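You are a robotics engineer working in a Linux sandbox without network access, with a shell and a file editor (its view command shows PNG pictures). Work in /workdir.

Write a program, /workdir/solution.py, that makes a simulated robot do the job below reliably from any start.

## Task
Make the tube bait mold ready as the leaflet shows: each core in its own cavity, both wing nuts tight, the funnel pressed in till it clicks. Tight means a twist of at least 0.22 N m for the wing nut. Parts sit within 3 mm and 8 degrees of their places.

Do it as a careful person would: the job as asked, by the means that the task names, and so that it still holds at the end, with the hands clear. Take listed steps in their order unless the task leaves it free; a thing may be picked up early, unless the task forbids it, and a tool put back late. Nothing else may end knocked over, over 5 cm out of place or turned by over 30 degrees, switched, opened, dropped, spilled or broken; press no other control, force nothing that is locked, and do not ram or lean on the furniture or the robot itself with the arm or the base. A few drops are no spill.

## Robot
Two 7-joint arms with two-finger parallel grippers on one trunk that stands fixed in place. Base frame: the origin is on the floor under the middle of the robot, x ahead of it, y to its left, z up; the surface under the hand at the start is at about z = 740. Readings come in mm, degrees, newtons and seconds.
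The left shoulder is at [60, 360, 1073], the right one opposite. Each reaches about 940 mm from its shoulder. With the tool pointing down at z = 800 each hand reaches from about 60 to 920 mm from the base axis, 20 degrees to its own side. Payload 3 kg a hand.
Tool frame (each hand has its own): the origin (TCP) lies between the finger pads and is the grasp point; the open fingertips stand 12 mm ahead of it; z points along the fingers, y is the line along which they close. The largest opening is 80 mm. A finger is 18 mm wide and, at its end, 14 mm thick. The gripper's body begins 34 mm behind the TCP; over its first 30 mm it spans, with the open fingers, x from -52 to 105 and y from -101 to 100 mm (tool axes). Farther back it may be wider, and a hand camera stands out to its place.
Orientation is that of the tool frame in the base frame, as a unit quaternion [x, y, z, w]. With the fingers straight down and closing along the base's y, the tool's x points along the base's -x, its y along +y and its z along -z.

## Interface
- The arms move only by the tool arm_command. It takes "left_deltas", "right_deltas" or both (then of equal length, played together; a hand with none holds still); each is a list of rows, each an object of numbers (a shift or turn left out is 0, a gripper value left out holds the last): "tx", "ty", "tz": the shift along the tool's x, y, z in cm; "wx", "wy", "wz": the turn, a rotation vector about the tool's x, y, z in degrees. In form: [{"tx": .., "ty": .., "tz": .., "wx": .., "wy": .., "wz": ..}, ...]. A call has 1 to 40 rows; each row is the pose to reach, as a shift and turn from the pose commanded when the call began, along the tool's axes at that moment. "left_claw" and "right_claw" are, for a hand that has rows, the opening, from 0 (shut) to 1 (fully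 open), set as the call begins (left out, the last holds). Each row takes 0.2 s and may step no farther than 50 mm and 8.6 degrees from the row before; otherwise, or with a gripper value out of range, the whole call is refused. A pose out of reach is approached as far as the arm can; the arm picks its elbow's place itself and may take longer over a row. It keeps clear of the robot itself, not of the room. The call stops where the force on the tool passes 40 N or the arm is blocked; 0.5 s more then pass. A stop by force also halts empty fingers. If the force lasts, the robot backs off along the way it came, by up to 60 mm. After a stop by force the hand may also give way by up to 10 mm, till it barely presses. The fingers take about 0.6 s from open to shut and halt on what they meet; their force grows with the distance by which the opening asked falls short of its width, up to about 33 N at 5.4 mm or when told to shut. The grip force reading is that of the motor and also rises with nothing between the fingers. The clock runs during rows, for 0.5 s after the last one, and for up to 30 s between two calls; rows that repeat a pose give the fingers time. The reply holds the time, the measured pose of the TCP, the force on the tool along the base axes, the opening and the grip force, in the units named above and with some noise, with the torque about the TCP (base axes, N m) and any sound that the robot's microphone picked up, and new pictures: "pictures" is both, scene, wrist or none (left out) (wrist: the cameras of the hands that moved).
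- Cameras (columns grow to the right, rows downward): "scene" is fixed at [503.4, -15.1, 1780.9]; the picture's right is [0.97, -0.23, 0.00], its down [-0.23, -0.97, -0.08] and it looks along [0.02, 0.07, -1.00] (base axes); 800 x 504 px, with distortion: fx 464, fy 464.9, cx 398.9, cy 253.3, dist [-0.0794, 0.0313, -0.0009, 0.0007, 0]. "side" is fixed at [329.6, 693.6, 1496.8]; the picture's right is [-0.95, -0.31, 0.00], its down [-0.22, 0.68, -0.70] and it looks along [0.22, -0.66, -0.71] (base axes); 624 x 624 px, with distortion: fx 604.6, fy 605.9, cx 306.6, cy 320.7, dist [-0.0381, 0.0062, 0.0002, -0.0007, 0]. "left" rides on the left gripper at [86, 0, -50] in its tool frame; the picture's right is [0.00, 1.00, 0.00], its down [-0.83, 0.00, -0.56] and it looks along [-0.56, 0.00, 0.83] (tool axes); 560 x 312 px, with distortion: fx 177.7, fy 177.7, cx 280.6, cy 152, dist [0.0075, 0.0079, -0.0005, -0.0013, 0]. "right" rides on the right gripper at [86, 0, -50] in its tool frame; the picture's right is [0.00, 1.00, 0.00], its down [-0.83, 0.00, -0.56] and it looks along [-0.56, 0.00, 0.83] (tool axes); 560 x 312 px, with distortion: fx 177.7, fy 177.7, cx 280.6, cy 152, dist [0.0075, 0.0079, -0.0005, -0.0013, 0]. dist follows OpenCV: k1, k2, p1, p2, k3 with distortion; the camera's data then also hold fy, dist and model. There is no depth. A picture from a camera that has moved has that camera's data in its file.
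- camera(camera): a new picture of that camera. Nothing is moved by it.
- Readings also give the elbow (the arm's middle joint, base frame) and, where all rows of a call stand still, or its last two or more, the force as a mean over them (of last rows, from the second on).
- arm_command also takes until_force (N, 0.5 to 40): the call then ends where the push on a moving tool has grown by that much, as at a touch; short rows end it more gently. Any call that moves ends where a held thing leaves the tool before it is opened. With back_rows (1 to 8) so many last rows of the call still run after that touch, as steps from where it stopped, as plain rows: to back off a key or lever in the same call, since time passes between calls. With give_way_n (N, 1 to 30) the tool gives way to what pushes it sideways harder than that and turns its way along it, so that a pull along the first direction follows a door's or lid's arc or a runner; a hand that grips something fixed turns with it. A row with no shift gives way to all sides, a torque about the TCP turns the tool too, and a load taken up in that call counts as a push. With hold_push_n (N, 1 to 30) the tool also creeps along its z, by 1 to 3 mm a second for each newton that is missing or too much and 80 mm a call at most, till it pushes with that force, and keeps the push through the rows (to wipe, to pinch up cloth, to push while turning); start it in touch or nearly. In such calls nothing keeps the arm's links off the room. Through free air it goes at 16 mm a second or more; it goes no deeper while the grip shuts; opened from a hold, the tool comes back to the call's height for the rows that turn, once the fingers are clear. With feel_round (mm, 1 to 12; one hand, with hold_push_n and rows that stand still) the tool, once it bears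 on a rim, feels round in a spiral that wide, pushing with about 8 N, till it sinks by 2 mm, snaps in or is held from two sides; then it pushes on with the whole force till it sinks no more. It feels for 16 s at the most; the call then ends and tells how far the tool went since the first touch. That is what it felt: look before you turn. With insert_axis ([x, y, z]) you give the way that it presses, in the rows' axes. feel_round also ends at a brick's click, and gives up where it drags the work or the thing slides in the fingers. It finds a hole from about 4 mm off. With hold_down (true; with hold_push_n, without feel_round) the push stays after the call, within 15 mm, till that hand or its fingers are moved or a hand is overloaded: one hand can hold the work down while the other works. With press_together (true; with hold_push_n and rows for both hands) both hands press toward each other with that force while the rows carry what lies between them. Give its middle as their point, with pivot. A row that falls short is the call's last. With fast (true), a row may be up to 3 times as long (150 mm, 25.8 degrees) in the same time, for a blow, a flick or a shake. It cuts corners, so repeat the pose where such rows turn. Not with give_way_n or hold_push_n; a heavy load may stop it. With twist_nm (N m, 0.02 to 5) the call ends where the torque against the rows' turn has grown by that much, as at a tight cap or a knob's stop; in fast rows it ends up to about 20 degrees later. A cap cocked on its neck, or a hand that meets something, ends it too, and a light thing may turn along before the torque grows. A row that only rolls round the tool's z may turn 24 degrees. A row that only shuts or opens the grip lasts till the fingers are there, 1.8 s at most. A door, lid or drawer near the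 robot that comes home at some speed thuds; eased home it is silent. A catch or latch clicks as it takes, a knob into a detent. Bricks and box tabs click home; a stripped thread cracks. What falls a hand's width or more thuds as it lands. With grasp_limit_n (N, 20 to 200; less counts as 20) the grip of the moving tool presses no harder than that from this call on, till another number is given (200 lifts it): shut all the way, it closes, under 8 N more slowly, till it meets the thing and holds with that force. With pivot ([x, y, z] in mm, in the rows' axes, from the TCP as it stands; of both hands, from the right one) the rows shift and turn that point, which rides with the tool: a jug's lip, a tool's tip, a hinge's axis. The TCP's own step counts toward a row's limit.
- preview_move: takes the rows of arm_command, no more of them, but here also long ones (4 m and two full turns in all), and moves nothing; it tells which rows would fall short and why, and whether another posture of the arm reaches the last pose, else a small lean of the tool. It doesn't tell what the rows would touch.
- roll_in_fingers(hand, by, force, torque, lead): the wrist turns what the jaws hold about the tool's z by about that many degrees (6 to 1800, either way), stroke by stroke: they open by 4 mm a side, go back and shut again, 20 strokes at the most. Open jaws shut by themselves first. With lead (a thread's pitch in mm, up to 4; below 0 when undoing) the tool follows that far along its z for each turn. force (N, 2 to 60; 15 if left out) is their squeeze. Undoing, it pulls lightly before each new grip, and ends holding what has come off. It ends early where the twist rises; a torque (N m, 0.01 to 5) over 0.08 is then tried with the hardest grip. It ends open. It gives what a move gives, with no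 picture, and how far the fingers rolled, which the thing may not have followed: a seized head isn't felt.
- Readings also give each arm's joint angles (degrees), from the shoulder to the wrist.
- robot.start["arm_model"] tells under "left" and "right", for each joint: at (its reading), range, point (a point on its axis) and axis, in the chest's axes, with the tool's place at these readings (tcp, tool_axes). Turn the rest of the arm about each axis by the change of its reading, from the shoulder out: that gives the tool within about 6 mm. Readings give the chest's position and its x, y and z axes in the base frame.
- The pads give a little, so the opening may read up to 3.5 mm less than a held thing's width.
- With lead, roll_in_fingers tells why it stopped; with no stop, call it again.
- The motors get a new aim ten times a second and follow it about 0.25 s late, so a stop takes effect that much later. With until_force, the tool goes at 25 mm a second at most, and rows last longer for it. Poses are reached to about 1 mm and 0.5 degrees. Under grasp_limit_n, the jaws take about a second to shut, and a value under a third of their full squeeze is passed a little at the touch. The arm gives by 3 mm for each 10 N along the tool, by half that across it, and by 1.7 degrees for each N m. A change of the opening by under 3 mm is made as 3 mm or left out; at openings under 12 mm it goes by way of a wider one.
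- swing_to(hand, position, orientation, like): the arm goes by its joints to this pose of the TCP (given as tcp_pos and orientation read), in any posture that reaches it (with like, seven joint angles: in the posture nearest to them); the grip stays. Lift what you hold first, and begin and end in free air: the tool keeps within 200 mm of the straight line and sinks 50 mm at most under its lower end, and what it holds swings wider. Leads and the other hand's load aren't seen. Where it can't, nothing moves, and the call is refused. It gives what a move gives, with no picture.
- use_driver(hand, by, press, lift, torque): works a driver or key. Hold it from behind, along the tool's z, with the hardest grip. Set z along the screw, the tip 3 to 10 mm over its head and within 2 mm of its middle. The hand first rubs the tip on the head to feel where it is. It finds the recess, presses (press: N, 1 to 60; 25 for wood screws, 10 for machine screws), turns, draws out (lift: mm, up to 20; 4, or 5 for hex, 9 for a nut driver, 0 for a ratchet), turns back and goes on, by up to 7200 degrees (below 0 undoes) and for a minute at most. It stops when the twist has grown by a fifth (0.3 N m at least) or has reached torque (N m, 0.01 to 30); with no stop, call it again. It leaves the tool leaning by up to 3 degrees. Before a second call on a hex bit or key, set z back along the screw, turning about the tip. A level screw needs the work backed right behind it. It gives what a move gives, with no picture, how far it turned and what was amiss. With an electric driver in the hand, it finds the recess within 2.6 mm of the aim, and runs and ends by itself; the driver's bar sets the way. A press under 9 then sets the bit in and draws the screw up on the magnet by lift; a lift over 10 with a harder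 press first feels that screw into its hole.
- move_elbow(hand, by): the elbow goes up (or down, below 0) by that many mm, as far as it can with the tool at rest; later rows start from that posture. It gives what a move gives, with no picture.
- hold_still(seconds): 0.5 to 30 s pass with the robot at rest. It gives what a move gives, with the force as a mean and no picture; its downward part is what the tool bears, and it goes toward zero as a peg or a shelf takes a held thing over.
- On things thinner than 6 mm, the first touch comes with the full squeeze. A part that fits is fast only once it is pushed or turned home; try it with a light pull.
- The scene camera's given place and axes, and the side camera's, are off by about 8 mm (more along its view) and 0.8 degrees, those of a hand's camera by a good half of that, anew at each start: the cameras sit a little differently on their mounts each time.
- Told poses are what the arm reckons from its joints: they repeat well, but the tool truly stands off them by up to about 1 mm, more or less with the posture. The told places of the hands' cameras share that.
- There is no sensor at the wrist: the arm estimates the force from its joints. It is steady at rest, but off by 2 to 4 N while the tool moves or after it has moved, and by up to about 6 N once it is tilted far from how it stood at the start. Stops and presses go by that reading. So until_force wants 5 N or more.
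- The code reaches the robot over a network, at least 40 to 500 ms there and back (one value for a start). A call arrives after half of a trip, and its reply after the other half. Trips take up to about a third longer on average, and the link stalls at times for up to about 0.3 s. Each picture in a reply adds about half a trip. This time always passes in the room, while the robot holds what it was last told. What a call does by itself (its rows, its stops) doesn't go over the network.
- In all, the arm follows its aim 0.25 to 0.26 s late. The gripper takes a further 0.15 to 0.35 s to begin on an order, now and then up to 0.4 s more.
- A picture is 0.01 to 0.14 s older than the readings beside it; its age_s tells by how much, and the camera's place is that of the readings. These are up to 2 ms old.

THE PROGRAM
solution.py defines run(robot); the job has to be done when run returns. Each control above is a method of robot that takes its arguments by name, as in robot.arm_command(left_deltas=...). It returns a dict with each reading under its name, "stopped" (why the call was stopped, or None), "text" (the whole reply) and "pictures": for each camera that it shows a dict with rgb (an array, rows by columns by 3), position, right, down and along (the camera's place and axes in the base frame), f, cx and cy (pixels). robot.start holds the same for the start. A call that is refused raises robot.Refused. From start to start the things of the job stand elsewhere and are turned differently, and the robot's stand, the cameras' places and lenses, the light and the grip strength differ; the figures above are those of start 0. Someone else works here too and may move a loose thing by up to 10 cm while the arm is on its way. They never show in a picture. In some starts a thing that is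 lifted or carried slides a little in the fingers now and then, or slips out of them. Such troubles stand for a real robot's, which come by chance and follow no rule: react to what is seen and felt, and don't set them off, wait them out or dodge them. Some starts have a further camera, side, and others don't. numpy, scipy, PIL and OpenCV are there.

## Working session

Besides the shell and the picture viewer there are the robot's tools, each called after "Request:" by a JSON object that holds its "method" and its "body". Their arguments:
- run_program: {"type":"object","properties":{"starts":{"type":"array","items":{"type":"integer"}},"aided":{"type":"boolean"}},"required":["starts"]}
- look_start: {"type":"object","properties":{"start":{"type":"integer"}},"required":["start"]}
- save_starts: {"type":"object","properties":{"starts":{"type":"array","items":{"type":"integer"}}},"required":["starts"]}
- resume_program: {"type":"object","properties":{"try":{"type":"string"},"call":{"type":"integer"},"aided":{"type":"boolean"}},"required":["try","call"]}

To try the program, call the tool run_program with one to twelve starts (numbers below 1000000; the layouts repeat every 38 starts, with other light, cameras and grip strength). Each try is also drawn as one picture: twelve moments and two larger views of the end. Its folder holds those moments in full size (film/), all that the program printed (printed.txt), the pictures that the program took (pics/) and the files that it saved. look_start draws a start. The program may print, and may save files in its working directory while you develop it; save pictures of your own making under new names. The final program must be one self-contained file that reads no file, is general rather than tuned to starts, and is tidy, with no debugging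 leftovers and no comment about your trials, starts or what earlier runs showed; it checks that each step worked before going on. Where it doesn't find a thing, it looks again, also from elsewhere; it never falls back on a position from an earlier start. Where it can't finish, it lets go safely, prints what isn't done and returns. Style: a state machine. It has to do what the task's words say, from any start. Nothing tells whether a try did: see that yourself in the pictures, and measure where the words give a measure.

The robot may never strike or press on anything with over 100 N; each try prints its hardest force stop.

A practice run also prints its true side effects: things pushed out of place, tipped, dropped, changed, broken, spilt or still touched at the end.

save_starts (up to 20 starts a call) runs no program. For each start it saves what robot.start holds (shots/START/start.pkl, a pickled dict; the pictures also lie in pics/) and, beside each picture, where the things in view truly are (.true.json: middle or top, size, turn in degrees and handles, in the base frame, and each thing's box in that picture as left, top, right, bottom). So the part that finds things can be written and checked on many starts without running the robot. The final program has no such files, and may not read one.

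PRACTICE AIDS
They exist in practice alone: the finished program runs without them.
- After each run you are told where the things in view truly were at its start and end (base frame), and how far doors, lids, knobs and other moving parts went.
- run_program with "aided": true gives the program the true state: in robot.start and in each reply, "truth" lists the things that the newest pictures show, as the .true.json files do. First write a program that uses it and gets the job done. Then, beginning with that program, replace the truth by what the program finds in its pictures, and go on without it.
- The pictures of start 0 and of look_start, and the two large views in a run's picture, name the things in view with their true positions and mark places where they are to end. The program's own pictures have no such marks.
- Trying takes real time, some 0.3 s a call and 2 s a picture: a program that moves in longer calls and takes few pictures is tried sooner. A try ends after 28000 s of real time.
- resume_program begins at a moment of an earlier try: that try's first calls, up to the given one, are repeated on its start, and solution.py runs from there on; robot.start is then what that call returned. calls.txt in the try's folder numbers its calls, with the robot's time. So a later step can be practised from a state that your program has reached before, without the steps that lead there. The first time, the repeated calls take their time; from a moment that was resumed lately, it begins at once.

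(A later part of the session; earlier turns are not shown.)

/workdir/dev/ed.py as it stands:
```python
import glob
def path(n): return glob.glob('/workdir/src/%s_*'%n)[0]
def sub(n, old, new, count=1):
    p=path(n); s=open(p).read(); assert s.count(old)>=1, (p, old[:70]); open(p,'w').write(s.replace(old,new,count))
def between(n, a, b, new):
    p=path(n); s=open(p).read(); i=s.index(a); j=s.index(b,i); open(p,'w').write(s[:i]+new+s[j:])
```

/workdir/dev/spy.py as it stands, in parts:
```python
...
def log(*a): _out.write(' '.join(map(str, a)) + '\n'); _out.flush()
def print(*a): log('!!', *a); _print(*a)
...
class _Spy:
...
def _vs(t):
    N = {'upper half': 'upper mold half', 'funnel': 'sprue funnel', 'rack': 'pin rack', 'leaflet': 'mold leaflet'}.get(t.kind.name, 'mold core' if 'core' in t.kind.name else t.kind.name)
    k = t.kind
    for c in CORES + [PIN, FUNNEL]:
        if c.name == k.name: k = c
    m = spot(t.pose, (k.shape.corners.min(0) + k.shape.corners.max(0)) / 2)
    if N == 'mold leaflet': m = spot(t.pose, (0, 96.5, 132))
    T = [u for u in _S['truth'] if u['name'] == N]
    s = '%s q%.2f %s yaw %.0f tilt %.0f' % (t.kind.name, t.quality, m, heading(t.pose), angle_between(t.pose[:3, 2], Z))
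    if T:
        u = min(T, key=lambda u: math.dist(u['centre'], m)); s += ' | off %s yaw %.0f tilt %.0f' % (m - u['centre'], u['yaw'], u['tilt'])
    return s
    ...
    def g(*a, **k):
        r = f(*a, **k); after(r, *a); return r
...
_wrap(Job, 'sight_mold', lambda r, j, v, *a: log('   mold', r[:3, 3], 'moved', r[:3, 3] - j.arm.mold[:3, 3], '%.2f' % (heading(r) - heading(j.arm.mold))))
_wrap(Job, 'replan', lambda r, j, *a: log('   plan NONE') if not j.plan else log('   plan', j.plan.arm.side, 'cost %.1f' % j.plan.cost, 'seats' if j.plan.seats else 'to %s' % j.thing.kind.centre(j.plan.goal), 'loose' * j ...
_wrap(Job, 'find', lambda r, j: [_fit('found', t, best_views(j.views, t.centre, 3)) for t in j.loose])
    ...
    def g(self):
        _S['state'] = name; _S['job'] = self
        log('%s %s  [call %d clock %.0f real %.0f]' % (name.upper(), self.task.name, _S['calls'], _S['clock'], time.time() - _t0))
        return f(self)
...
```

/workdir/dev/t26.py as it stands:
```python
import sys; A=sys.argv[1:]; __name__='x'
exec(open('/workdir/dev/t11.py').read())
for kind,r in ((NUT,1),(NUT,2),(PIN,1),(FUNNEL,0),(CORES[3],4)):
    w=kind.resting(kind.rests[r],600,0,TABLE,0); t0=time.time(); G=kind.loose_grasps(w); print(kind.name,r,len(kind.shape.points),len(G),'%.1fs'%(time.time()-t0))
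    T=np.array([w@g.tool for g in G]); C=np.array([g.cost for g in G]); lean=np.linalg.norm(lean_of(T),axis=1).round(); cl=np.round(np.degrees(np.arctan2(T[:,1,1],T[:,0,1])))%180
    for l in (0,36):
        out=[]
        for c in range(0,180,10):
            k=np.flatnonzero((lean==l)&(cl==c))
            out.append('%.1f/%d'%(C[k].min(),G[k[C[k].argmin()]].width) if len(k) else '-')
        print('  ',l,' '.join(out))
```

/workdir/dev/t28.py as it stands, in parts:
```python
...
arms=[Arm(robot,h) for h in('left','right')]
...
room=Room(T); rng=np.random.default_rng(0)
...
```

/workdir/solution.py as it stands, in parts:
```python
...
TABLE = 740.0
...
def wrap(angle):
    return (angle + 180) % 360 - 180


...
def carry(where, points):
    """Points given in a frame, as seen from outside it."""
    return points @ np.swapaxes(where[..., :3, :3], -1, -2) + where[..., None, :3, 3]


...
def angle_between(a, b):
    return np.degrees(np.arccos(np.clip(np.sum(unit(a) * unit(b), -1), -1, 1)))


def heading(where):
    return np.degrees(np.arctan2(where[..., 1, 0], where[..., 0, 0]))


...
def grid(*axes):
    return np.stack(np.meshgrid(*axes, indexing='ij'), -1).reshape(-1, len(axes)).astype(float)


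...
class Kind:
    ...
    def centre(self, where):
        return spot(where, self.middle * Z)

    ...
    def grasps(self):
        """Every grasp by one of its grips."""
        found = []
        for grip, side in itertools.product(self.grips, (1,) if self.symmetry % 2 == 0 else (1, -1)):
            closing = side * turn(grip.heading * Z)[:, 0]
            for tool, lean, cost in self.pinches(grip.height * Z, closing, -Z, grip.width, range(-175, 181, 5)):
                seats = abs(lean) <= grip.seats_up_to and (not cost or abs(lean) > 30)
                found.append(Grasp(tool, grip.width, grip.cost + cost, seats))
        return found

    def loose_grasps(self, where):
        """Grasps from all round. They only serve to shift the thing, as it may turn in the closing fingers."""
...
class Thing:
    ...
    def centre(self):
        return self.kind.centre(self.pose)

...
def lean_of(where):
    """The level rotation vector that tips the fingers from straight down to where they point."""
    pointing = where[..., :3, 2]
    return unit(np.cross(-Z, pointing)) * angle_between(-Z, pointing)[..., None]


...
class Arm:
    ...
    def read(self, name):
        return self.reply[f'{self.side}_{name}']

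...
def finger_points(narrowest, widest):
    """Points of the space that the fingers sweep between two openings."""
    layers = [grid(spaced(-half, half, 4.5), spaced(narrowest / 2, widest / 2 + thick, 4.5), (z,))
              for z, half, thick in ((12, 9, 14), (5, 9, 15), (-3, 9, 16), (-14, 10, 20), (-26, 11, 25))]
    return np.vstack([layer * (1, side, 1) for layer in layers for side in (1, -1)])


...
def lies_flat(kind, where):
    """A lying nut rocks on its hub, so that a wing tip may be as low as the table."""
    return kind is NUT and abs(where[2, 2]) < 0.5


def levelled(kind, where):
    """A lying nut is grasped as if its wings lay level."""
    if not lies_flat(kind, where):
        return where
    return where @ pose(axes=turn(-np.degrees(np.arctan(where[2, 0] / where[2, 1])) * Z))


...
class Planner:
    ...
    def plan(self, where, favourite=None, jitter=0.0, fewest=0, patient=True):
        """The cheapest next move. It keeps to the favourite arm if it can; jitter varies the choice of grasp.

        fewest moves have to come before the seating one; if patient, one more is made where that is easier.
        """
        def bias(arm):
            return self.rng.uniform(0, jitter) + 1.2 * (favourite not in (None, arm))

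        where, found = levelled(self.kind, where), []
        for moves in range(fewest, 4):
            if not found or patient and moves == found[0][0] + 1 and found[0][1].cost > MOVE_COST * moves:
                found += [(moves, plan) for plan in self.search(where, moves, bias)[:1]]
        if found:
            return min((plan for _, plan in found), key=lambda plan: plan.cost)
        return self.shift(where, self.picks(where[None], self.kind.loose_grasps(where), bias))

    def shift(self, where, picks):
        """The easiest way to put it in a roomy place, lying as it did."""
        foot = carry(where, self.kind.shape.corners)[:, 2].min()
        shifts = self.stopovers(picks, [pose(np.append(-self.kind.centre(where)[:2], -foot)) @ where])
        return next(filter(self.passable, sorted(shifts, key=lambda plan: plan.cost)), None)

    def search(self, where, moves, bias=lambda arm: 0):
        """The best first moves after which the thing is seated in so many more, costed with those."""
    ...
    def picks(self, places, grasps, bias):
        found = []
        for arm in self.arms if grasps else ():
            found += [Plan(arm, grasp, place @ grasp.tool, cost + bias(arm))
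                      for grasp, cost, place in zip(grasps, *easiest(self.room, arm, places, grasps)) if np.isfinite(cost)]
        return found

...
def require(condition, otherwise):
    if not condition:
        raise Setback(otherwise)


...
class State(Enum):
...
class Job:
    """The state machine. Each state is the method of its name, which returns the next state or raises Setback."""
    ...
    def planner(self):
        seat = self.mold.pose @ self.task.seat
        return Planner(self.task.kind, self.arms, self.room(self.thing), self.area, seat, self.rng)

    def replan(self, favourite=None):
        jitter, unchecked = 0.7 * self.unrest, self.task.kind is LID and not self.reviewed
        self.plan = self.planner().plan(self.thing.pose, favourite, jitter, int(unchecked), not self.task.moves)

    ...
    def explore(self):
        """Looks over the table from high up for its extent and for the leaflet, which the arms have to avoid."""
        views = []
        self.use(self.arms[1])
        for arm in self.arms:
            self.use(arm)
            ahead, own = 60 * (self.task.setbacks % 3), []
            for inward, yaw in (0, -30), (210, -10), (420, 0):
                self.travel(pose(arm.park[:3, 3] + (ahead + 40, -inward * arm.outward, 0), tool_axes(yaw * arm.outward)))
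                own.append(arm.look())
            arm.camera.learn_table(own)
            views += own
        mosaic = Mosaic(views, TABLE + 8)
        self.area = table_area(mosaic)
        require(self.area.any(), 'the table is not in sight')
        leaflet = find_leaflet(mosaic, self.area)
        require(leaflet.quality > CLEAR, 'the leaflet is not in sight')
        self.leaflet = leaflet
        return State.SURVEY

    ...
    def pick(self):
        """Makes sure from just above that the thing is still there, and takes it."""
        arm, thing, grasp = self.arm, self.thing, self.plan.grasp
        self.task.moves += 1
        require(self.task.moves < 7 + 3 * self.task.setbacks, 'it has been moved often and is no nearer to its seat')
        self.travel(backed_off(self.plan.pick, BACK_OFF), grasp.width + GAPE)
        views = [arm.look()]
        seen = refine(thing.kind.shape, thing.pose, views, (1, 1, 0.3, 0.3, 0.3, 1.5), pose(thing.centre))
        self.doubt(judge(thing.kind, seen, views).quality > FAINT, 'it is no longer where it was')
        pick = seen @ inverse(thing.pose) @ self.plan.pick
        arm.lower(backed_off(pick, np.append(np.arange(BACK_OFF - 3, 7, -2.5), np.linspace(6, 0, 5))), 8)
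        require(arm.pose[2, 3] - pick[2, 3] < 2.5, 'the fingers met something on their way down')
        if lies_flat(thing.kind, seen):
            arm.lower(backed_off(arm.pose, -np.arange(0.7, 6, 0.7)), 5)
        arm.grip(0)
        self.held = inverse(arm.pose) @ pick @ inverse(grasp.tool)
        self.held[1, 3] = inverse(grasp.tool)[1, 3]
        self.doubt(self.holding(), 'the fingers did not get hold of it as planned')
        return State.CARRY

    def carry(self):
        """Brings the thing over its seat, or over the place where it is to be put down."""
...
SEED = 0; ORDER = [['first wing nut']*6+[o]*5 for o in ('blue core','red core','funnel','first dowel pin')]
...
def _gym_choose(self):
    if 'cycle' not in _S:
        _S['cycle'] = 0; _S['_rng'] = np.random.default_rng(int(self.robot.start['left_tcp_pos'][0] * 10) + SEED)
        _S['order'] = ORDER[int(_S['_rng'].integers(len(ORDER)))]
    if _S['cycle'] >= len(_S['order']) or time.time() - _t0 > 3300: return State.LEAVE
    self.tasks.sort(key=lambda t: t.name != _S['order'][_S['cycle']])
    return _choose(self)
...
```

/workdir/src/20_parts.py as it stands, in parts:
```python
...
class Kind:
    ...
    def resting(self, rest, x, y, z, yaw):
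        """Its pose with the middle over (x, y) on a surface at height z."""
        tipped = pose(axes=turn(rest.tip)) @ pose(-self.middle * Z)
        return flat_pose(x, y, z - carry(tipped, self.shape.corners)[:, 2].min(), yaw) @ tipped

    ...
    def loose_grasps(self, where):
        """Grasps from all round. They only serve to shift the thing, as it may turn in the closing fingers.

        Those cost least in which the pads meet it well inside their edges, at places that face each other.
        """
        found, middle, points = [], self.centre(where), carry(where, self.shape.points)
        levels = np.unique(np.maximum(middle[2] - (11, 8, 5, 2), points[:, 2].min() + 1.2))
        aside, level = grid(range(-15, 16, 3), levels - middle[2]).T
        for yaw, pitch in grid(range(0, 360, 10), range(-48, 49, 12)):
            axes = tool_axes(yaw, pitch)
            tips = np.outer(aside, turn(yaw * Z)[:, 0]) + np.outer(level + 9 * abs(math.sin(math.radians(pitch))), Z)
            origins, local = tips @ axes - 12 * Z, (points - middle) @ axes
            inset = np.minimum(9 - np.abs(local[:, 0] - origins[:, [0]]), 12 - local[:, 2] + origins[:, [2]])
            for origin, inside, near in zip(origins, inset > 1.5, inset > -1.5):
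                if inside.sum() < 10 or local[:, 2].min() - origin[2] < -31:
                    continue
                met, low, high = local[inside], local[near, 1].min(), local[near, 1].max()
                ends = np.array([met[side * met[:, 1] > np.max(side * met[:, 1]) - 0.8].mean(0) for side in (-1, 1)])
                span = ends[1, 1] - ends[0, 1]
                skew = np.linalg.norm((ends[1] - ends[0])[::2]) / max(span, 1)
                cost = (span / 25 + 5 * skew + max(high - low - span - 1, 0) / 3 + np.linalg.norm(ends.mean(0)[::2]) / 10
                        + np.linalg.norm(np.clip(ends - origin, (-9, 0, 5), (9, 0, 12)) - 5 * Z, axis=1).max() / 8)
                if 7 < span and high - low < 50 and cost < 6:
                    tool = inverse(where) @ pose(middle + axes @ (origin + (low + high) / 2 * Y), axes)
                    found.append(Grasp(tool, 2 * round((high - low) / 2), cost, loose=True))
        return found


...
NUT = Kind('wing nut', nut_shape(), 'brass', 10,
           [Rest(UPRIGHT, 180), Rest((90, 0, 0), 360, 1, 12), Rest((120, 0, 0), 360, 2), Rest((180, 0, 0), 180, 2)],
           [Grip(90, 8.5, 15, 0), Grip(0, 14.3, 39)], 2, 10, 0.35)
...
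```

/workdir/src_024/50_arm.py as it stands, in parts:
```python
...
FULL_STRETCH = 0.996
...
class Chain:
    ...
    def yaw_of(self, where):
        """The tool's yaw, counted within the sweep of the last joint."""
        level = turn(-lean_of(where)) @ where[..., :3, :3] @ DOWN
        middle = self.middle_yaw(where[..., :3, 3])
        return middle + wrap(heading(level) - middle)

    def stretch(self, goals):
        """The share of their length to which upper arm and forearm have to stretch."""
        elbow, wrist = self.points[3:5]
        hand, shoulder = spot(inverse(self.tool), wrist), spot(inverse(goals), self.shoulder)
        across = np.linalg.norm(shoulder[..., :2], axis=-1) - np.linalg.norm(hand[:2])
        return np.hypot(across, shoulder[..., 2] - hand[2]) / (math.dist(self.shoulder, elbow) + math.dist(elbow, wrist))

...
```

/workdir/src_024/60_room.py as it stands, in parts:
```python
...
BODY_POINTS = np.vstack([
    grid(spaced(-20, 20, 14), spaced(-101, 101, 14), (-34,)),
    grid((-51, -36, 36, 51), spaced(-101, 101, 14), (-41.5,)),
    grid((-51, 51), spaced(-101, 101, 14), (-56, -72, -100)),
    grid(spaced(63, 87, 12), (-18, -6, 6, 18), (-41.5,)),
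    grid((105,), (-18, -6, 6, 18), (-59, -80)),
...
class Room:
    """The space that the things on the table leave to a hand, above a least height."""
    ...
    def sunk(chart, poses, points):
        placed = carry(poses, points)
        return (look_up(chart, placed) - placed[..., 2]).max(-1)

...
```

```bash
cd /workdir; cat > /tmp/e4.py <<'EOF'
exec(open('/workdir/dev/ed.py').read())
sub(20,"grid(range(0, 360, 10), range(-48, 49, 12)):","grid(range(0, 360, 10), (-32, -24, -12, 0, 12, 24, 32, 38, 42, 46)):")
sub(70,"""        where, found = levelled(self.kind, where), []
""","""        found = []
""")
sub(70,"self.search(where, moves, bias)[:1]]","self.search(levelled(self.kind, where), moves, bias)[:1]]")
sub(80,"""        if lies_flat(thing.kind, seen):
""","""        if lies_flat(thing.kind, seen) and not grasp.loose or carry(pick, finger_points(0, 0))[:, 2].min() < TABLE + 2.2:
""")
EOF
python3 /tmp/e4.py; python3 dev/t28.py
cat > dev/gym2.py <<'EOF'
# dev only: loose grasps at a given lean, from directions all round
def _loose_choose(self):
    if 'cycle' not in _S:
        _S['cycle'] = 0; _S['_rng'] = np.random.default_rng(int(self.robot.start['left_tcp_pos'][0] * 10) + SEED)
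    _S['cycle'] += 1
    if _S['cycle'] > CYCLES or time.time() - _t0 > 2400: return State.LEAVE
    name = NAMES[int(_S['_rng'].integers(len(NAMES)))]
    self.tasks.sort(key=lambda t: t.name != name); self.task = self.tasks[0]; self.task.moves = 1; self.task.setbacks = 0
    things = [t for t in self.loose if t.kind is self.task.kind]
    require(things, 'not in sight')
    self.thing = min(things, key=lambda t: math.dist(t.centre[:2], (520, 0)))
    _S['dir'] = _S['_rng'].uniform(0, 180)
    self.replan()
    return State.INSPECT
def _loose_replan(self, favourite=None):
    P = self.planner(); where = self.thing.pose; G = self.thing.kind.loose_grasps(where)
    T = where @ np.array([g.tool for g in G]); lean = np.linalg.norm(lean_of(T), axis=1)
    rel = np.degrees(np.arctan2(T[:, 1, 1], T[:, 0, 1])) - heading(where)
    ok = (lean > LEAN) & (np.abs(wrap(2 * (rel - _S['dir'])) / 2) < 16)
    G = [g for g, k in zip(G, ok) if k]
    self.plan = P.shift(where, P.picks(where[None], G, lambda arm: 1.2 * (favourite not in (None, arm))))
    if self.plan is None: _S['dir'] += 60; return _old_replan(self, favourite)
    p = self.plan
    log('   plan', p.arm.side, 'cost %.1f' % p.cost, 'loose w', p.grasp.width, 'gcost %.1f' % p.grasp.cost, 'dir %.0f' % ((np.degrees(np.arctan2(p.pick[1, 1], p.pick[0, 1])) - heading(where)) % 180), 'lean %.0f' % np.linalg.norm(lean_of(p.pick)), 'low %.1f' % (carry(p.pick, finger_points(0, 0))[:, 2].min() - TABLE), 'tilt %.0f' % angle_between(where[:3, 2], Z))
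_old_replan = Job.replan; Job.replan = _loose_replan; Job.choose = _loose_choose
EOF
{ cat src/[0-9]*.py dev/spy.py; echo "SEED = 1; CYCLES = 14; LEAN = 34; NAMES = ['first wing nut'] * 4 + ['funnel']"; cat dev/gym2.py; } > solution.py; python3 -m py_compile solution.py
```

```text
[('funnel', array([ 841., -122.])), ('lower half', array([720., -70.])), ('leaflet', array([938., -40.]))]
('right', np.float64(11.168317240221523), True, 34, array([ -0., -38.,   0.]), array([871.61, -22.58, 760.9 ])) 1.4505178928375244
left 9613 reach 3 clear 0 gap 0 strain 0 min stretch 0.993518075551939
  picks 0 []
  stop 0 []
right 9613 reach 334 clear 6 gap 6 strain 6 min stretch 0.9655711997482005
  picks 6 [np.float64(7.2), np.float64(7.4), np.float64(8.3), np.float64(8.6), np.float64(8.7)]
  stop 15 [True, True, True, True, True, True, True, True]
None 0.9394547939300537
left 7706 reach 0 clear 0 gap 0 strain 0 min stretch 1.015719195527499
  picks 0 []
  stop 0 []
right 7706 reach 0 clear 0 gap 0 strain 0 min stretch 0.9983151165690888
  picks 0 []
  stop 0 []
```

```bash
cd /workdir; cat >> dev/t28.py <<'EOF'
w=NUT.resting(NUT.rests[1],879,-27,TABLE,129); G=NUT.loose_grasps(w); poses=np.array([w@g.tool for g in G]); arm=arms[1]
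ok=arm.chain.stretch(poses)<FULL_STRETCH; poses=poses[ok]
pitch=np.round(np.degrees(np.arcsin(poses[:,2,0])))
empty=Room([])
for p in np.unique(pitch):
    Q=poses[pitch==p]
    print(p,len(Q),'fingers',(room.sunk(room.near,Q,finger_points(30,44))+.6<0).sum(),'body table',(empty.sunk(empty.wide,Q,BODY_POINTS)+2.5<0).sum(),'body',(room.sunk(room.wide,Q,BODY_POINTS)+2.5<0).sum(), 'yaws',np.unique(arm.chain.yaw_of(Q).round()))
EOF
python3 dev/t28.py | tail -7
```

```text
  picks 0 []
  stop 0 []
-32.0 22 fingers 22 body table 22 body 0 yaws [10. 20. 30. 40. 50.]
32.0 22 fingers 22 body table 22 body 0 yaws [190. 200. 210. 220. 230.]
38.0 67 fingers 67 body table 67 body 5 yaws [170. 180. 190. 200. 210. 220. 230.]
42.0 104 fingers 104 body table 104 body 1 yaws [170. 180. 190. 200. 210. 220. 230.]
46.0 119 fingers 119 body table 119 body 0 yaws [170. 180. 190. 200. 210. 220. 230.]
```

Request:
{"method": "run_program", "body": {"starts": [5,8,12,16,24,25,30,32], "aided": true}}

```text
start 5: the program ran to its end; ended at 1217 s after 403 calls; force stops 0; side effects: none; picture: runs/025_start5/film.png
truly, at the start (base frame, mm): mold core middle [603.0, 262.0, 751.0], turned -98.0 degrees; mold core middle [478.0, 497.0, 751.0], turned -94.0 degrees; mold core middle [456.0, 302.0, 751.0], turned -153.0 degrees; mold core middle [561.0, 460.0, 751.0], turned -180.0 degrees; dowel pin middle [461.0, 139.0, 753.0], turned 11.0 degrees; dowel pin middle [710.0, -61.0, 753.0], turned 65.0 degrees; upper mold half middle [535.0, -122.0, 763.0], turned -65.0 degrees; wing nut middle [550.0, 329.0, 748.0], turned -15.0 degrees; wing nut middle [479.0, 66.0, 748.0], turned -76.0 degrees; sprue funnel middle [639.0, -125.0, 751.0], turned -79.0 degrees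; pin rack middle [715.0, -180.0, 748.0], turned -90.0 degrees
truly, at the end (base frame, mm): mold core middle [603.0, 262.0, 751.0], turned -98.0 degrees; mold core middle [478.0, 497.0, 751.0], turned -94.0 degrees; mold core middle [456.0, 302.0, 751.0], turned -153.0 degrees; mold core middle [561.0, 460.0, 751.0], turned -180.0 degrees; dowel pin middle [461.0, 139.0, 753.0], turned 11.0 degrees; dowel pin middle [710.0, -61.0, 753.0], turned 65.0 degrees; upper mold half middle [535.0, -122.0, 763.0], turned -65.0 degrees; wing nut middle [550.0, 329.0, 748.0], turned -15.0 degrees; wing nut middle [472.0, 41.0, 748.0], turned 163.0 degrees; sprue funnel middle [634.0, -93.0, 751.0], turned -80.0 degrees
first wing nut: the fingers did not get hold of it as planned
first wing nut: the fingers did not get hold of it as planned
Not done: funnel, first wing nut, red core, yellow core, green core, blue core, first dowel pin, second dowel pin, upper half, second wing nut.

start 8: the program ran to its end; ended at 1411 s after 467 calls; force stops 0; side effects: none; picture: runs/025_start8/film.png
truly, at the start (base frame, mm): mold core middle [514.0, 220.0, 751.0], turned -147.0 degrees; mold core middle [797.0, 212.0, 751.0], turned -150.0 degrees; mold core middle [611.0, 328.0, 751.0], turned -171.0 degrees; mold core middle [477.0, 131.0, 751.0], turned 31.0 degrees; dowel pin middle [811.0, -32.0, 753.0], turned -136.0 degrees; dowel pin middle [481.0, -223.0, 753.0], turned -166.0 degrees; upper mold half middle [573.0, -343.0, 763.0], turned -113.0 degrees; wing nut middle [449.0, -88.0, 748.0], turned -8.0 degrees; wing nut middle [446.0, -295.0, 748.0], turned 89.0 degrees; sprue funnel middle [760.0, -165.0, 751.0], turned 149.0 degrees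; pin rack middle [715.0, -280.0, 748.0], turned -90.0 degrees; mold leaflet middle [956.0, -73.0, 873.0], turned -89.0 degrees
truly, at the end (base frame, mm): mold core middle [514.0, 220.0, 751.0], turned -147.0 degrees; mold core middle [797.0, 212.0, 751.0], turned -150.0 degrees; mold core middle [611.0, 328.0, 751.0], turned -171.0 degrees; mold core middle [477.0, 131.0, 751.0], turned 31.0 degrees; dowel pin middle [811.0, -32.0, 753.0], turned -136.0 degrees; dowel pin middle [481.0, -223.0, 753.0], turned -166.0 degrees; upper mold half middle [573.0, -343.0, 763.0], turned -113.0 degrees; wing nut middle [475.0, 6.0, 747.0], turned 85.0 degrees; wing nut middle [446.0, -295.0, 748.0], turned 89.0 degrees; sprue funnel middle [473.0, -122.0, 751.0], turned -176.0 degrees
first wing nut: the fingers did not get hold of it as planned
first wing nut: the fingers did not get hold of it as planned
first wing nut: the fingers did not get hold of it as planned
Not done: first wing nut, funnel, red core, yellow core, green core, blue core, first dowel pin, second dowel pin, upper half, second wing nut.

start 12: the program ran to its end; ended at 1185 s after 406 calls; force stops 0; side effects: none; picture: runs/025_start12/film.png
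truly, at the start (base frame, mm): mold core middle [439.0, 251.0, 751.0], turned -57.0 degrees; mold core middle [691.0, 181.0, 751.0], turned -28.0 degrees; mold core middle [636.0, 231.0, 751.0], turned -2.0 degrees; mold core middle [643.0, 377.0, 751.0], turned 86.0 degrees; dowel pin middle [740.0, 19.0, 753.0], turned 4.0 degrees; dowel pin middle [686.0, -85.0, 753.0], turned 37.0 degrees; upper mold half middle [576.0, -345.0, 763.0], turned -44.0 degrees; wing nut middle [442.0, 145.0, 748.0], turned 150.0 degrees; wing nut middle [444.0, -181.0, 748.0], turned -88.0 degrees; sprue funnel middle [444.0, -69.0, 751.0], turned -155.0 degrees; pin rack middle [715.0, -230.0, 748.0], turned -90.0 degrees; mold leaflet middle [925.0, 81.0, 873.0], turned -97.0 degrees
truly, at the end (base frame, mm): mold core middle [439.0, 251.0, 751.0], turned -57.0 degrees; mold core middle [691.0, 181.0, 751.0], turned -28.0 degrees; mold core middle [636.0, 231.0, 751.0], turned -2.0 degrees; mold core middle [643.0, 377.0, 751.0], turned 86.0 degrees; dowel pin middle [740.0, 19.0, 753.0], turned 4.0 degrees; dowel pin middle [686.0, -85.0, 753.0], turned 37.0 degrees; upper mold half middle [576.0, -345.0, 763.0], turned -44.0 degrees; wing nut middle [429.0, 183.0, 747.0], turned 102.0 degrees; wing nut middle [479.0, 67.0, 748.0], turned -5.0 degrees; sprue funnel middle [486.0, -154.0, 751.0], turned -11.0 degrees
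first wing nut: the fingers did not get hold of it as planned
first wing nut: the fingers did not get hold of it as planned
Not done: first wing nut, funnel, red core, yellow core, green core, blue core, first dowel pin, second dowel pin, upper half, second wing nut.

start 16: the program ran to its end; ended at 1296 s after 431 calls; force stops 0; side effects: none; picture: runs/025_start16/film.png
truly, at the start (base frame, mm): mold core middle [404.0, 1.0, 751.0], turned 23.0 degrees; mold core middle [672.0, -77.0, 751.0], turned 7.0 degrees; mold core middle [424.0, 221.0, 751.0], turned 85.0 degrees; mold core middle [491.0, 230.0, 751.0], turned 3.0 degrees; dowel pin middle [636.0, -18.0, 753.0], turned -34.0 degrees; dowel pin middle [738.0, -190.0, 753.0], turned -163.0 degrees; upper mold half middle [558.0, -299.0, 763.0], turned -101.0 degrees; wing nut middle [528.0, -441.0, 748.0], turned -150.0 degrees; wing nut middle [753.0, -241.0, 748.0], turned -136.0 degrees; sprue funnel middle [420.0, -279.0, 751.0], turned 123.0 degrees; pin rack middle [665.0, -280.0, 748.0], turned -90.0 degrees; mold leaflet middle [876.0, 88.0, 873.0], turned -99.0 degrees
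truly, at the end (base frame, mm): mold core middle [404.0, 1.0, 751.0], turned 23.0 degrees; mold core middle [672.0, -77.0, 751.0], turned 7.0 degrees; mold core middle [424.0, 221.0, 751.0], turned 85.0 degrees; mold core middle [491.0, 230.0, 751.0], turned 3.0 degrees; dowel pin middle [636.0, -18.0, 753.0], turned -34.0 degrees; dowel pin middle [738.0, -190.0, 753.0], turned -163.0 degrees; upper mold half middle [558.0, -299.0, 763.0], turned -101.0 degrees; wing nut middle [528.0, -441.0, 748.0], turned -150.0 degrees; wing nut middle [428.0, -138.0, 748.0], turned -130.0 degrees; sprue funnel middle [432.0, -254.0, 751.0], turned 96.0 degrees; pin rack middle [665.0, -280.0, 748.0], turned -90.0 degrees
first wing nut: the fingers did not get hold of it as planned
first wing nut: the fingers did not get hold of it as planned
first wing nut: the fingers did not get hold of it as planned
Not done: funnel, first wing nut, red core, yellow core, green core, blue core, first dowel pin, second dowel pin, upper half, second wing nut.

start 24: the program ran to its end; ended at 1333 s after 454 calls; force stops 0; side effects: none; picture: runs/025_start24/film.png
truly, at the start (base frame, mm): mold core middle [656.0, 181.0, 751.0], turned 157.0 degrees; mold core middle [770.0, 303.0, 751.0], turned -130.0 degrees; mold core middle [479.0, 336.0, 751.0], turned -17.0 degrees; mold core middle [473.0, 250.0, 751.0], turned 149.0 degrees; dowel pin middle [518.0, -198.0, 753.0], turned 105.0 degrees; dowel pin middle [762.0, -375.0, 753.0], turned -29.0 degrees; upper mold half middle [495.0, -66.0, 763.0], turned 109.0 degrees; wing nut middle [613.0, -160.0, 748.0], turned -70.0 degrees; wing nut middle [465.0, -231.0, 748.0], turned -60.0 degrees;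 sprue funnel middle [731.0, -108.0, 751.0], turned 42.0 degrees; pin rack middle [715.0, -230.0, 748.0], turned -90.0 degrees
truly, at the end (base frame, mm): mold core middle [656.0, 181.0, 751.0], turned 157.0 degrees; mold core middle [770.0, 303.0, 751.0], turned -130.0 degrees; mold core middle [479.0, 336.0, 751.0], turned -17.0 degrees; mold core middle [473.0, 250.0, 751.0], turned 149.0 degrees; dowel pin middle [518.0, -198.0, 753.0], turned 105.0 degrees; dowel pin middle [762.0, -375.0, 753.0], turned -29.0 degrees; upper mold half middle [495.0, -66.0, 763.0], turned 109.0 degrees; wing nut middle [534.0, 211.0, 747.0], turned 14.0 degrees; wing nut middle [465.0, -231.0, 748.0], turned -60.0 degrees; sprue funnel middle [471.0, 106.0, 750.0], turned -107.0 degrees
funnel: it does not sit in its place
first wing nut: it has slipped
first wing nut: it has slipped
Not done: first wing nut, funnel, red core, yellow core, green core, blue core, first dowel pin, second dowel pin, upper half, second wing nut.

start 25: the program ran to its end; ended at 1505 s after 500 calls; force stops 0; side effects: none; picture: runs/025_start25/film.png
truly, at the start (base frame, mm): mold core middle [455.0, -35.0, 751.0], turned 44.0 degrees; mold core middle [732.0, 183.0, 751.0], turned -153.0 degrees; mold core middle [748.0, -47.0, 751.0], turned 62.0 degrees; mold core middle [586.0, 239.0, 751.0], turned -22.0 degrees; dowel pin middle [500.0, 98.0, 753.0], turned 68.0 degrees; dowel pin middle [479.0, -345.0, 753.0], turned 168.0 degrees; upper mold half middle [587.0, -242.0, 763.0], turned -89.0 degrees; wing nut middle [578.0, -408.0, 748.0], turned 115.0 degrees; wing nut middle [485.0, -151.0, 748.0], turned -145.0 degrees; sprue funnel middle [709.0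, -146.0, 751.0], turned -126.0 degrees; pin rack middle [715.0, -280.0, 748.0], turned -90.0 degrees
truly, at the end (base frame, mm): mold core middle [455.0, -35.0, 751.0], turned 44.0 degrees; mold core middle [732.0, 183.0, 751.0], turned -153.0 degrees; mold core middle [748.0, -47.0, 751.0], turned 62.0 degrees; mold core middle [586.0, 239.0, 751.0], turned -22.0 degrees; dowel pin middle [500.0, 98.0, 753.0], turned 68.0 degrees; dowel pin middle [479.0, -345.0, 753.0], turned 168.0 degrees; upper mold half middle [587.0, -242.0, 763.0], turned -89.0 degrees; wing nut middle [578.0, -408.0, 748.0], turned 115.0 degrees; wing nut middle [471.0, -133.0, 747.0], turned -140.0 degrees; sprue funnel middle [758.0, 43.0, 751.0], turned 112.0 degrees
first wing nut: the fingers did not get hold of it as planned
first wing nut: the fingers did not get hold of it as planned
first wing nut: it has slipped
first wing nut: the fingers did not get hold of it as planned
Not done: first wing nut, funnel, red core, yellow core, green core, blue core, first dowel pin, second dowel pin, upper half, second wing nut.

start 30: the program ran to its end; ended at 1597 s after 529 calls; force stops 0; side effects: none; picture: runs/025_start30/film.png
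truly, at the start (base frame, mm): mold core middle [786.0, 47.0, 751.0], turned -33.0 degrees; mold core middle [549.0, 336.0, 751.0], turned -100.0 degrees; mold core middle [503.0, 270.0, 751.0], turned 144.0 degrees; mold core middle [723.0, 304.0, 751.0], turned -42.0 degrees; dowel pin middle [631.0, 227.0, 753.0], turned 105.0 degrees; dowel pin middle [744.0, 38.0, 753.0], turned 6.0 degrees; upper mold half middle [620.0, -256.0, 763.0], turned -96.0 degrees; wing nut middle [442.0, 218.0, 748.0], turned -160.0 degrees; wing nut middle [437.0, -127.0, 748.0], turned 111.0 degrees; sprue funnel middle [482.0, -273.0, 751.0], turned 160.0 degrees; pin rack middle [715.0, -180.0, 748.0], turned -90.0 degrees
truly, at the end (base frame, mm): mold core middle [786.0, 47.0, 751.0], turned -33.0 degrees; mold core middle [549.0, 336.0, 751.0], turned -100.0 degrees; mold core middle [503.0, 270.0, 751.0], turned 144.0 degrees; mold core middle [723.0, 304.0, 751.0], turned -42.0 degrees; dowel pin middle [631.0, 227.0, 753.0], turned 105.0 degrees; dowel pin middle [744.0, 38.0, 753.0], turned 6.0 degrees; upper mold half middle [620.0, -256.0, 763.0], turned -96.0 degrees; wing nut middle [442.0, 218.0, 748.0], turned -160.0 degrees; wing nut middle [526.0, -101.0, 751.0], turned -155.0 degrees; sprue funnel middle [517.0, -235.0, 757.0], turned -22.0 degrees
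first wing nut: it has slipped
funnel: it has slipped
first wing nut: the fingers did not get hold of it as planned
first wing nut: the arm did not get there
first wing nut: it has slipped
first wing nut: it has slipped
Not done: first wing nut, funnel, red core, yellow core, green core, blue core, first dowel pin, second dowel pin, upper half, second wing nut.

start 32: the program ran to its end; ended at 1952 s after 618 calls; force stops 0; side effects: none; picture: runs/025_start32/film.png
truly, at the start (base frame, mm): mold core middle [506.0, 39.0, 751.0], turned 38.0 degrees; mold core middle [573.0, 306.0, 751.0], turned -159.0 degrees; mold core middle [758.0, 333.0, 751.0], turned -91.0 degrees; mold core middle [657.0, 359.0, 751.0], turned -109.0 degrees; dowel pin middle [571.0, -222.0, 753.0], turned 42.0 degrees; dowel pin middle [583.0, 71.0, 753.0], turned -49.0 degrees; upper mold half middle [802.0, 89.0, 763.0], turned 99.0 degrees; wing nut middle [555.0, -97.0, 748.0], turned 151.0 degrees; wing nut middle [495.0, -47.0, 748.0], turned -95.0 degrees; sprue funnel middle [450.0, -158.0, 751.0], turned 150.0 degrees; pin rack middle [765.0, -180.0, 748.0], turned -90.0 degrees
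truly, at the end (base frame, mm): mold core middle [506.0, 39.0, 751.0], turned 38.0 degrees; mold core middle [573.0, 306.0, 751.0], turned -159.0 degrees; mold core middle [758.0, 333.0, 751.0], turned -91.0 degrees; mold core middle [657.0, 359.0, 751.0], turned -109.0 degrees; dowel pin middle [571.0, -222.0, 753.0], turned 42.0 degrees; dowel pin middle [583.0, 71.0, 753.0], turned -49.0 degrees; upper mold half middle [802.0, 89.0, 763.0], turned 99.0 degrees; wing nut middle [540.0, -94.0, 747.0], turned -73.0 degrees; wing nut middle [534.0, 132.0, 748.0], turned 1.0 degrees; sprue funnel middle [542.0, -127.0, 757.0], turned -129.0 degrees
first wing nut: the fingers did not get hold of it as planned
first wing nut: the fingers did not get hold of it as planned
first wing nut: the fingers did not get hold of it as planned
first wing nut: the fingers did not get hold of it as planned
first wing nut: it has slipped
first wing nut: the fingers did not get hold of it as planned
funnel: it has slipped
Not done: funnel, first wing nut, red core, yellow core, green core, blue core, first dowel pin, second dowel pin, upper half, second wing nut.
```

```bash
cd /workdir; cat > dev/loose.py <<'EOF'
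import glob,re,sys
R=[]
for f in sorted(glob.glob('/workdir/runs/%s_*/out.txt'%sys.argv[1])):
    L=open(f).read().split('\n')
    for i,l in enumerate(L):
        if l.startswith('PICK'):
            pl=[k for k in range(i,0,-1) if L[k].startswith('   plan')][0]
            m=re.search(r'loose w (\d+) gcost ([\d.]+) dir (\d+) lean (\d+) low ([-\d.]+) tilt (\d+)',L[pl])
            if not m: continue
            nxt=[k for k in range(i+1,len(L)) if re.match(r'[A-Z]',L[k]) or L[k].startswith('!!')][:3]
            w=re.search(r' w ([\d.]+) ',L[nxt[0]-1])
            res='ok' if L[nxt[1]].startswith('SET') else 'MISS' if 'hold' in L[nxt[0]] else 'SLIP' if 'slipped' in L[nxt[1]] else '?'
            d=int(m.group(3)); 
            R.append(('nut' if 'nut' in l else l.split()[1],round(int(m.group(6))/30)*30,min(d,180-d),int(m.group(1)),m.group(2),m.group(4),m.group(5),w and w.group(1),res))
for k in sorted(set(r[:2] for r in R)):
    print(k,' '.join('d%d/w%d/c%s/l%s/h%s>%s:%s'%r[2:] for r in sorted(R) if r[:2]==k).replace(':ok',''))
EOF
python3 dev/loose.py 025 | fold -w 200
```

```text
('funnel', 0) d50/w26/c1.9/l38/h43.9>24.8
('funnel', 60) d1/w26/c1.9/l38/h1.6>24.8:SLIP d1/w26/c2.1/l38/h3.1>25.2 d5/w26/c2.4/l38/h3.3>25.2 d6/w26/c2.3/l38/h2.8>24.8 d21/w28/c2.4/l38/h3.1>27.1 d46/w32/c2.3/l38/h3.2>30.8:SLIP d47/w32/c2.2/l38/
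h1.8>30.0 d48/w32/c2.2/l38/h1.4>30.4 d48/w32/c2.2/l38/h3.3>30.4 d49/w32/c2.1/l38/h1.8>30.2 d49/w32/c2.2/l38/h3.3>30.7 d50/w32/c2.0/l38/h1.4>30.2 d51/w32/c2.2/l38/h3.1>31.1 d52/w32/c2.2/l38/h3.3>30.9 d
56/w32/c2.4/l38/h3.0>30.6 d70/w38/c2.9/l38/h1.4>36.2 d70/w38/c3.0/l38/h1.6>36.4 d71/w38/c2.9/l38/h1.4>36.0 d71/w38/c3.0/l38/h1.7>35.8 d72/w38/c3.0/l38/h1.4>36.0 d73/w38/c2.9/l38/h1.7>35.8 d73/w38/c3.0
/l38/h1.6>36.4 d77/w38/c3.3/l38/h3.3>36.2 d86/w28/c4.9/l38/h9.4>23.1
('nut', 0) d9/w40/c2.7/l38/h0.6>38.5 d9/w40/c2.8/l38/h0.7>38.5:? d15/w28/c2.6/l38/h0.6>25.3 d29/w12/c3.4/l38/h7.6>0.0:MISS d36/w26/c4.1/l38/h1.5>3.3
('nut', 90) d1/w12/c3.2/l38/h3.0>0.0:MISS d1/w28/c2.7/l38/h5.9>10.8 d1/w40/c3.1/l38/h1.2>37.8 d1/w40/c3.2/l38/h1.1>13.9 d5/w12/c3.3/l38/h2.9>0.0:MISS d5/w40/c3.3/l38/h1.1>37.2 d5/w40/c3.7/l38/h2.7>13.
7 d8/w40/c3.8/l38/h1.1>37.2 d9/w40/c3.8/l38/h1.0>37.4 d10/w14/c3.4/l38/h2.8>0.0:MISS d10/w40/c3.4/l38/h0.9>37.6 d22/w36/c3.6/l38/h0.6>33.4 d27/w14/c3.6/l38/h1.0>11.1 d27/w36/c2.7/l38/h2.6>34.0 d27/w38
/c4.1/l38/h1.0>0.0:MISS d28/w36/c2.8/l38/h3.0>33.8 d30/w34/c3.7/l38/h5.8>30.6 d31/w36/c2.8/l38/h0.8>33.6 d31/w36/c3.2/l38/h0.8>30.8 d32/w34/c2.9/l38/h0.9>31.0 d34/w34/c3.2/l38/h0.9>0.0:MISS d35/w34/c2
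.5/l38/h2.8>33.8:SLIP d38/w34/c2.5/l38/h2.6>0.0:MISS d39/w14/c3.1/l38/h2.8>11.3 d39/w34/c2.4/l38/h2.7>30.8 d39/w34/c2.5/l38/h2.8>30.8 d39/w34/c3.4/l38/h1.0>11.1 d40/w34/c2.9/l38/h1.3>32.5 d40/w34/c3.1
/l38/h2.7>10.6 d41/w14/c3.0/l38/h1.0>11.5 d41/w34/c2.5/l38/h0.8>33.2 d41/w34/c2.5/l38/h2.8>31.0 d41/w34/c2.8/l38/h1.0>17.0 d41/w34/c3.4/l38/h2.6>10.5 d42/w34/c2.5/l38/h2.9>31.1:SLIP d42/w34/c2.6/l38/h
1.2>17.0 d42/w34/c2.7/l38/h1.1>32.8 d44/w20/c4.9/l38/h5.9>13.6 d44/w34/c2.9/l38/h2.9>10.5 d45/w34/c3.3/l38/h3.0>10.5 d49/w14/c3.0/l38/h5.9>0.0:MISS d50/w32/c3.3/l38/h5.7>10.4 d50/w32/c3.4/l38/h1.2>30.
8 d51/w32/c3.4/l38/h2.6>30.5 d51/w32/c3.5/l38/h6.5>10.5:SLIP d52/w32/c3.5/l38/h5.6>10.5:SLIP d52/w32/c3.5/l38/h5.7>10.5:SLIP d52/w32/c3.5/l38/h5.9>10.8 d53/w14/c2.8/l38/h2.7>0.0:MISS d56/w14/c3.1/l38/
h2.6>0.0:MISS d56/w14/c3.3/l38/h2.9>0.0:MISS d58/w32/c3.9/l38/h5.8>10.7 d62/w16/c3.5/l38/h2.7>0.0:MISS d62/w18/c2.8/l38/h1.0>15.4 d65/w16/c3.3/l38/h2.7>0.0:MISS d82/w14/c3.6/l42/h5.9>10.5 d82/w22/c4.2
/l38/h5.7>10.5 d86/w14/c2.3/l38/h5.7>10.5 d87/w12/c2.0/l38/h5.6>10.5 d87/w16/c2.6/l38/h5.9>10.5 d88/w14/c2.6/l38/h5.6>10.5 d89/w14/c1.9/l38/h5.9>10.5 d89/w14/c2.1/l38/h5.8>10.7:SLIP d89/w14/c2.1/l38/h
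5.9>10.5 d90/w18/c4.1/l42/h5.4>0.0:MISS
('nut', 120) d0/w40/c2.6/l38/h1.1>38.9 d1/w40/c2.6/l38/h1.2>0.0:MISS d2/w40/c2.6/l38/h1.0>38.4 d4/w40/c2.8/l38/h1.3>38.3 d5/w40/c2.9/l38/h0.9>38.4 d11/w40/c3.3/l38/h1.0>38.2 d15/w36/c3.8/l38/h2.6>0.0:
MISS d50/w20/c2.5/l38/h5.5>10.5 d53/w20/c2.8/l38/h5.8>10.5 d55/w20/c2.9/l38/h5.4>10.5 d64/w18/c2.8/l38/h5.7>14.3 d64/w18/c2.8/l38/h5.8>0.0:MISS d72/w18/c3.1/l38/h5.7>0.0:MISS d74/w18/c3.2/l38/h1.3>16.
0 d80/w18/c3.5/l38/h5.6>0.0:MISS
```

```bash
cd /workdir; cat > /tmp/e5.py <<'EOF'
exec(open('/workdir/dev/ed.py').read())
sub(20,"zip(origins, inset > 1.5, inset > -1.5)","zip(origins, inset > 2, inset > -2.5)")
sub(20,"max(high - low - span - 1, 0) / 3 +","max(high - low - span - 1, 0) / 1.5 +")
EOF
python3 /tmp/e5.py; sed -i 's/for l in (0,36)/for l in (0,38)/' dev/t26.py; python3 dev/t26.py
```

```text
wing nut 1 660 7137 0.9s
   0 2.2/40 2.6/40 3.4/40 2.7/36 2.3/34 3.1/32 3.8/32 4.2/26 4.1/24 3.7/22 4.1/24 4.2/26 3.8/32 3.1/32 2.3/34 2.7/36 3.4/40 2.6/40
   38 2.4/40 2.7/40 3.4/40 3.4/36 2.6/34 2.7/14 3.7/16 4.6/16 4.2/20 3.8/16 4.2/20 4.6/16 3.7/16 2.7/14 2.6/34 3.4/36 3.4/40 2.7/40
wing nut 2 660 3651 0.8s
   0 2.4/40 2.9/40 3.5/40 3.8/36 3.3/34 3.4/32 4.0/30 4.0/20 4.4/26 4.6/24 4.4/26 4.0/20 4.0/30 3.4/32 3.3/34 3.8/36 3.5/40 2.9/40
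   38 2.5/40 3.2/40 4.2/40 4.2/36 3.9/34 3.0/20 2.7/20 3.1/18 3.7/18 3.9/18 3.7/18 3.1/18 2.7/20 3.0/20 3.9/34 4.2/36 4.2/40 3.2/40
dowel pin 1 600 3206 0.5s
   0 0.8/10 2.6/10 3.6/12 3.6/14 4.6/16 3.8/24 2.8/26 1.8/26 1.7/26 1.4/26 1.7/26 1.8/26 2.8/26 3.8/24 4.6/16 3.6/14 3.6/12 2.6/10
   38 1.3/10 3.1/10 4.2/14 4.8/14 5.4/16 6.0/24 3.7/26 2.4/26 2.0/26 1.9/26 2.0/26 2.4/26 3.7/26 6.0/24 5.4/16 4.8/14 4.2/14 3.1/10
funnel 0 720 8275 1.1s
   0 2.0/26 2.6/26 2.4/28 2.9/28 2.6/32 2.5/32 3.3/38 2.5/38 3.0/38 3.0/38 3.0/38 2.5/38 3.3/38 2.5/32 2.6/32 2.9/28 2.4/28 2.6/26
   38 1.9/26 2.6/26 2.3/28 2.8/28 2.6/32 2.0/32 3.6/38 2.9/38 3.3/38 5.1/28 3.3/38 2.9/38 3.6/38 2.0/32 2.6/32 2.8/28 2.3/28 2.6/26
blue core 4 860 5390 1.1s
   0 1.5/16 3.2/16 4.0/20 2.8/22 2.1/22 2.4/22 5.6/20 5.3/18 - - - 5.3/18 5.6/20 2.4/22 2.1/22 2.8/22 4.0/20 3.2/16
   38 1.5/16 2.9/16 3.8/18 3.1/22 2.3/22 2.5/22 3.8/22 3.8/18 3.8/16 2.6/16 3.8/16 3.8/18 3.8/22 2.5/22 2.3/22 3.1/22 3.8/18 2.9/16
```

```bash
cd /workdir; sed -n 146,158p runs/024_start5/out.txt | sed -e 's/  */ /g' | cut -c1-200; grep -h -B3 "did not get there\|no way for the arm" runs/025_*/out.txt runs/023_*/out.txt runs/024_*/out.txt | sed -e 's/  */ /g' | cut -c1-260 | tail -22
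```

```text
 c85 r 24 [476.3, 55.9, 836.2] F [-0.5, -3.4, -0.2] Mz 0.24 w 38.9 q [106 47 -57 134 -13 -7 -34] 
 c86 r 18 [474.3, 50.3, 773.5] F [1.5, -3.2, 1.6] Mz 0.46 w 38.9 q [112 69 -63 129 -36 -11 -62] 
SET_DOWN first wing nut [call 86 clock 266 real 371]
 c87 r 20 {'until_force': 6} [474.8, 49.8, 756.6] F [1.6, -2.3, 2.7] Mz 0.36 w 38.9 q [111 71 -62 127 -35 -12 -60] ['stopped in row 16 (right hand): the force on the tool changed by as much as was ask
 c88 r 2 {'right_claw': 0.66} [474.8, 49.8, 756.6] F [1.6, -2.0, 2.4] Mz 0.37 w 52.9 q [111 71 -62 127 -35 -12 -60] 
 c89 r 6 [474.2, 50.3, 791.4] F [0.1, -2.0, 1.8] Mz 0.04 w 52.9 q [112 66 -64 130 -38 -10 -63] 
CHOOSE first wing nut [call 89 clock 274 real 378]
 plan left cost 0.0 seats w 15 pick [480. 50. 754.] lean [ 0. -0.] [ 0.1 -0.4]
INSPECT first wing nut [call 89 clock 274 real 378]
 c90 r 0 {'hand': 'right', 'by': 300} [474.9, 50.0, 791.9] F [1.3, -1.2, 0.7] Mz 0.12 w 52.9 q [ 74 35 -25 122 -101 26 -28] ['right hand out of reach, approached as far as the arm can: row 1']
!! first wing nut: there is no way for the arm
RECOVER first wing nut [call 90 clock 276 real 381]
 c91 r 2 {'right_claw': 0.66} [474.4, 50.6, 791.8] F [1.4, -0.8, 1.1] Mz 0.16 w 52.9 q [ 74 35 -25 122 -101 26 -28] 
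CARRY first wing nut [call 423 clock 1266 real 1440]
 c424 l 24 [488.8, -110.7, 812.4] F [0.4, -0.5, -1.0] Mz -0.1 w 38.5 q [ 44 36 4 107 -5 36 -11] 
 c425 l 20 [489.3, -111.0, 812.4] F [-0.4, -0.2, -0.4] Mz -0.11 w 5.7 q [ 42 39 4 101 15 48 15] ['stopped in row 8 (left hand): the held thing left the tool']
!! first wing nut: the arm did not get there
--
 c129 l 15 {'until_force': 8} [595.1, 386.6, 765.0] F [-0.7, -2.0, 0.8] Mz -0.08 w 30.4 q [ 19 33 -19 127 80 22 68] 
 c130 l 2 {'left_claw': 0.0} [595.2, 386.9, 765.7] F [0.3, -3.0, 1.0] Mz -0.03 w 15.0 q [ 19 33 -19 127 80 22 68] 
CARRY green core [call 130 clock 344 real 368]
!! green core: there is no way for the arm
--
 plan left cost 0.0 seats w 15 pick [480. 50. 754.] lean [ 0. -0.] [ 0.1 -0.4]
INSPECT first wing nut [call 89 clock 274 real 378]
 c90 r 0 {'hand': 'right', 'by': 300} [474.9, 50.0, 791.9] F [1.3, -1.2, 0.7] Mz 0.12 w 52.9 q [ 74 35 -25 122 -101 26 -28] ['right hand out of reach, approached as far as the arm can: row 1']
!! first wing nut: there is no way for the arm
```

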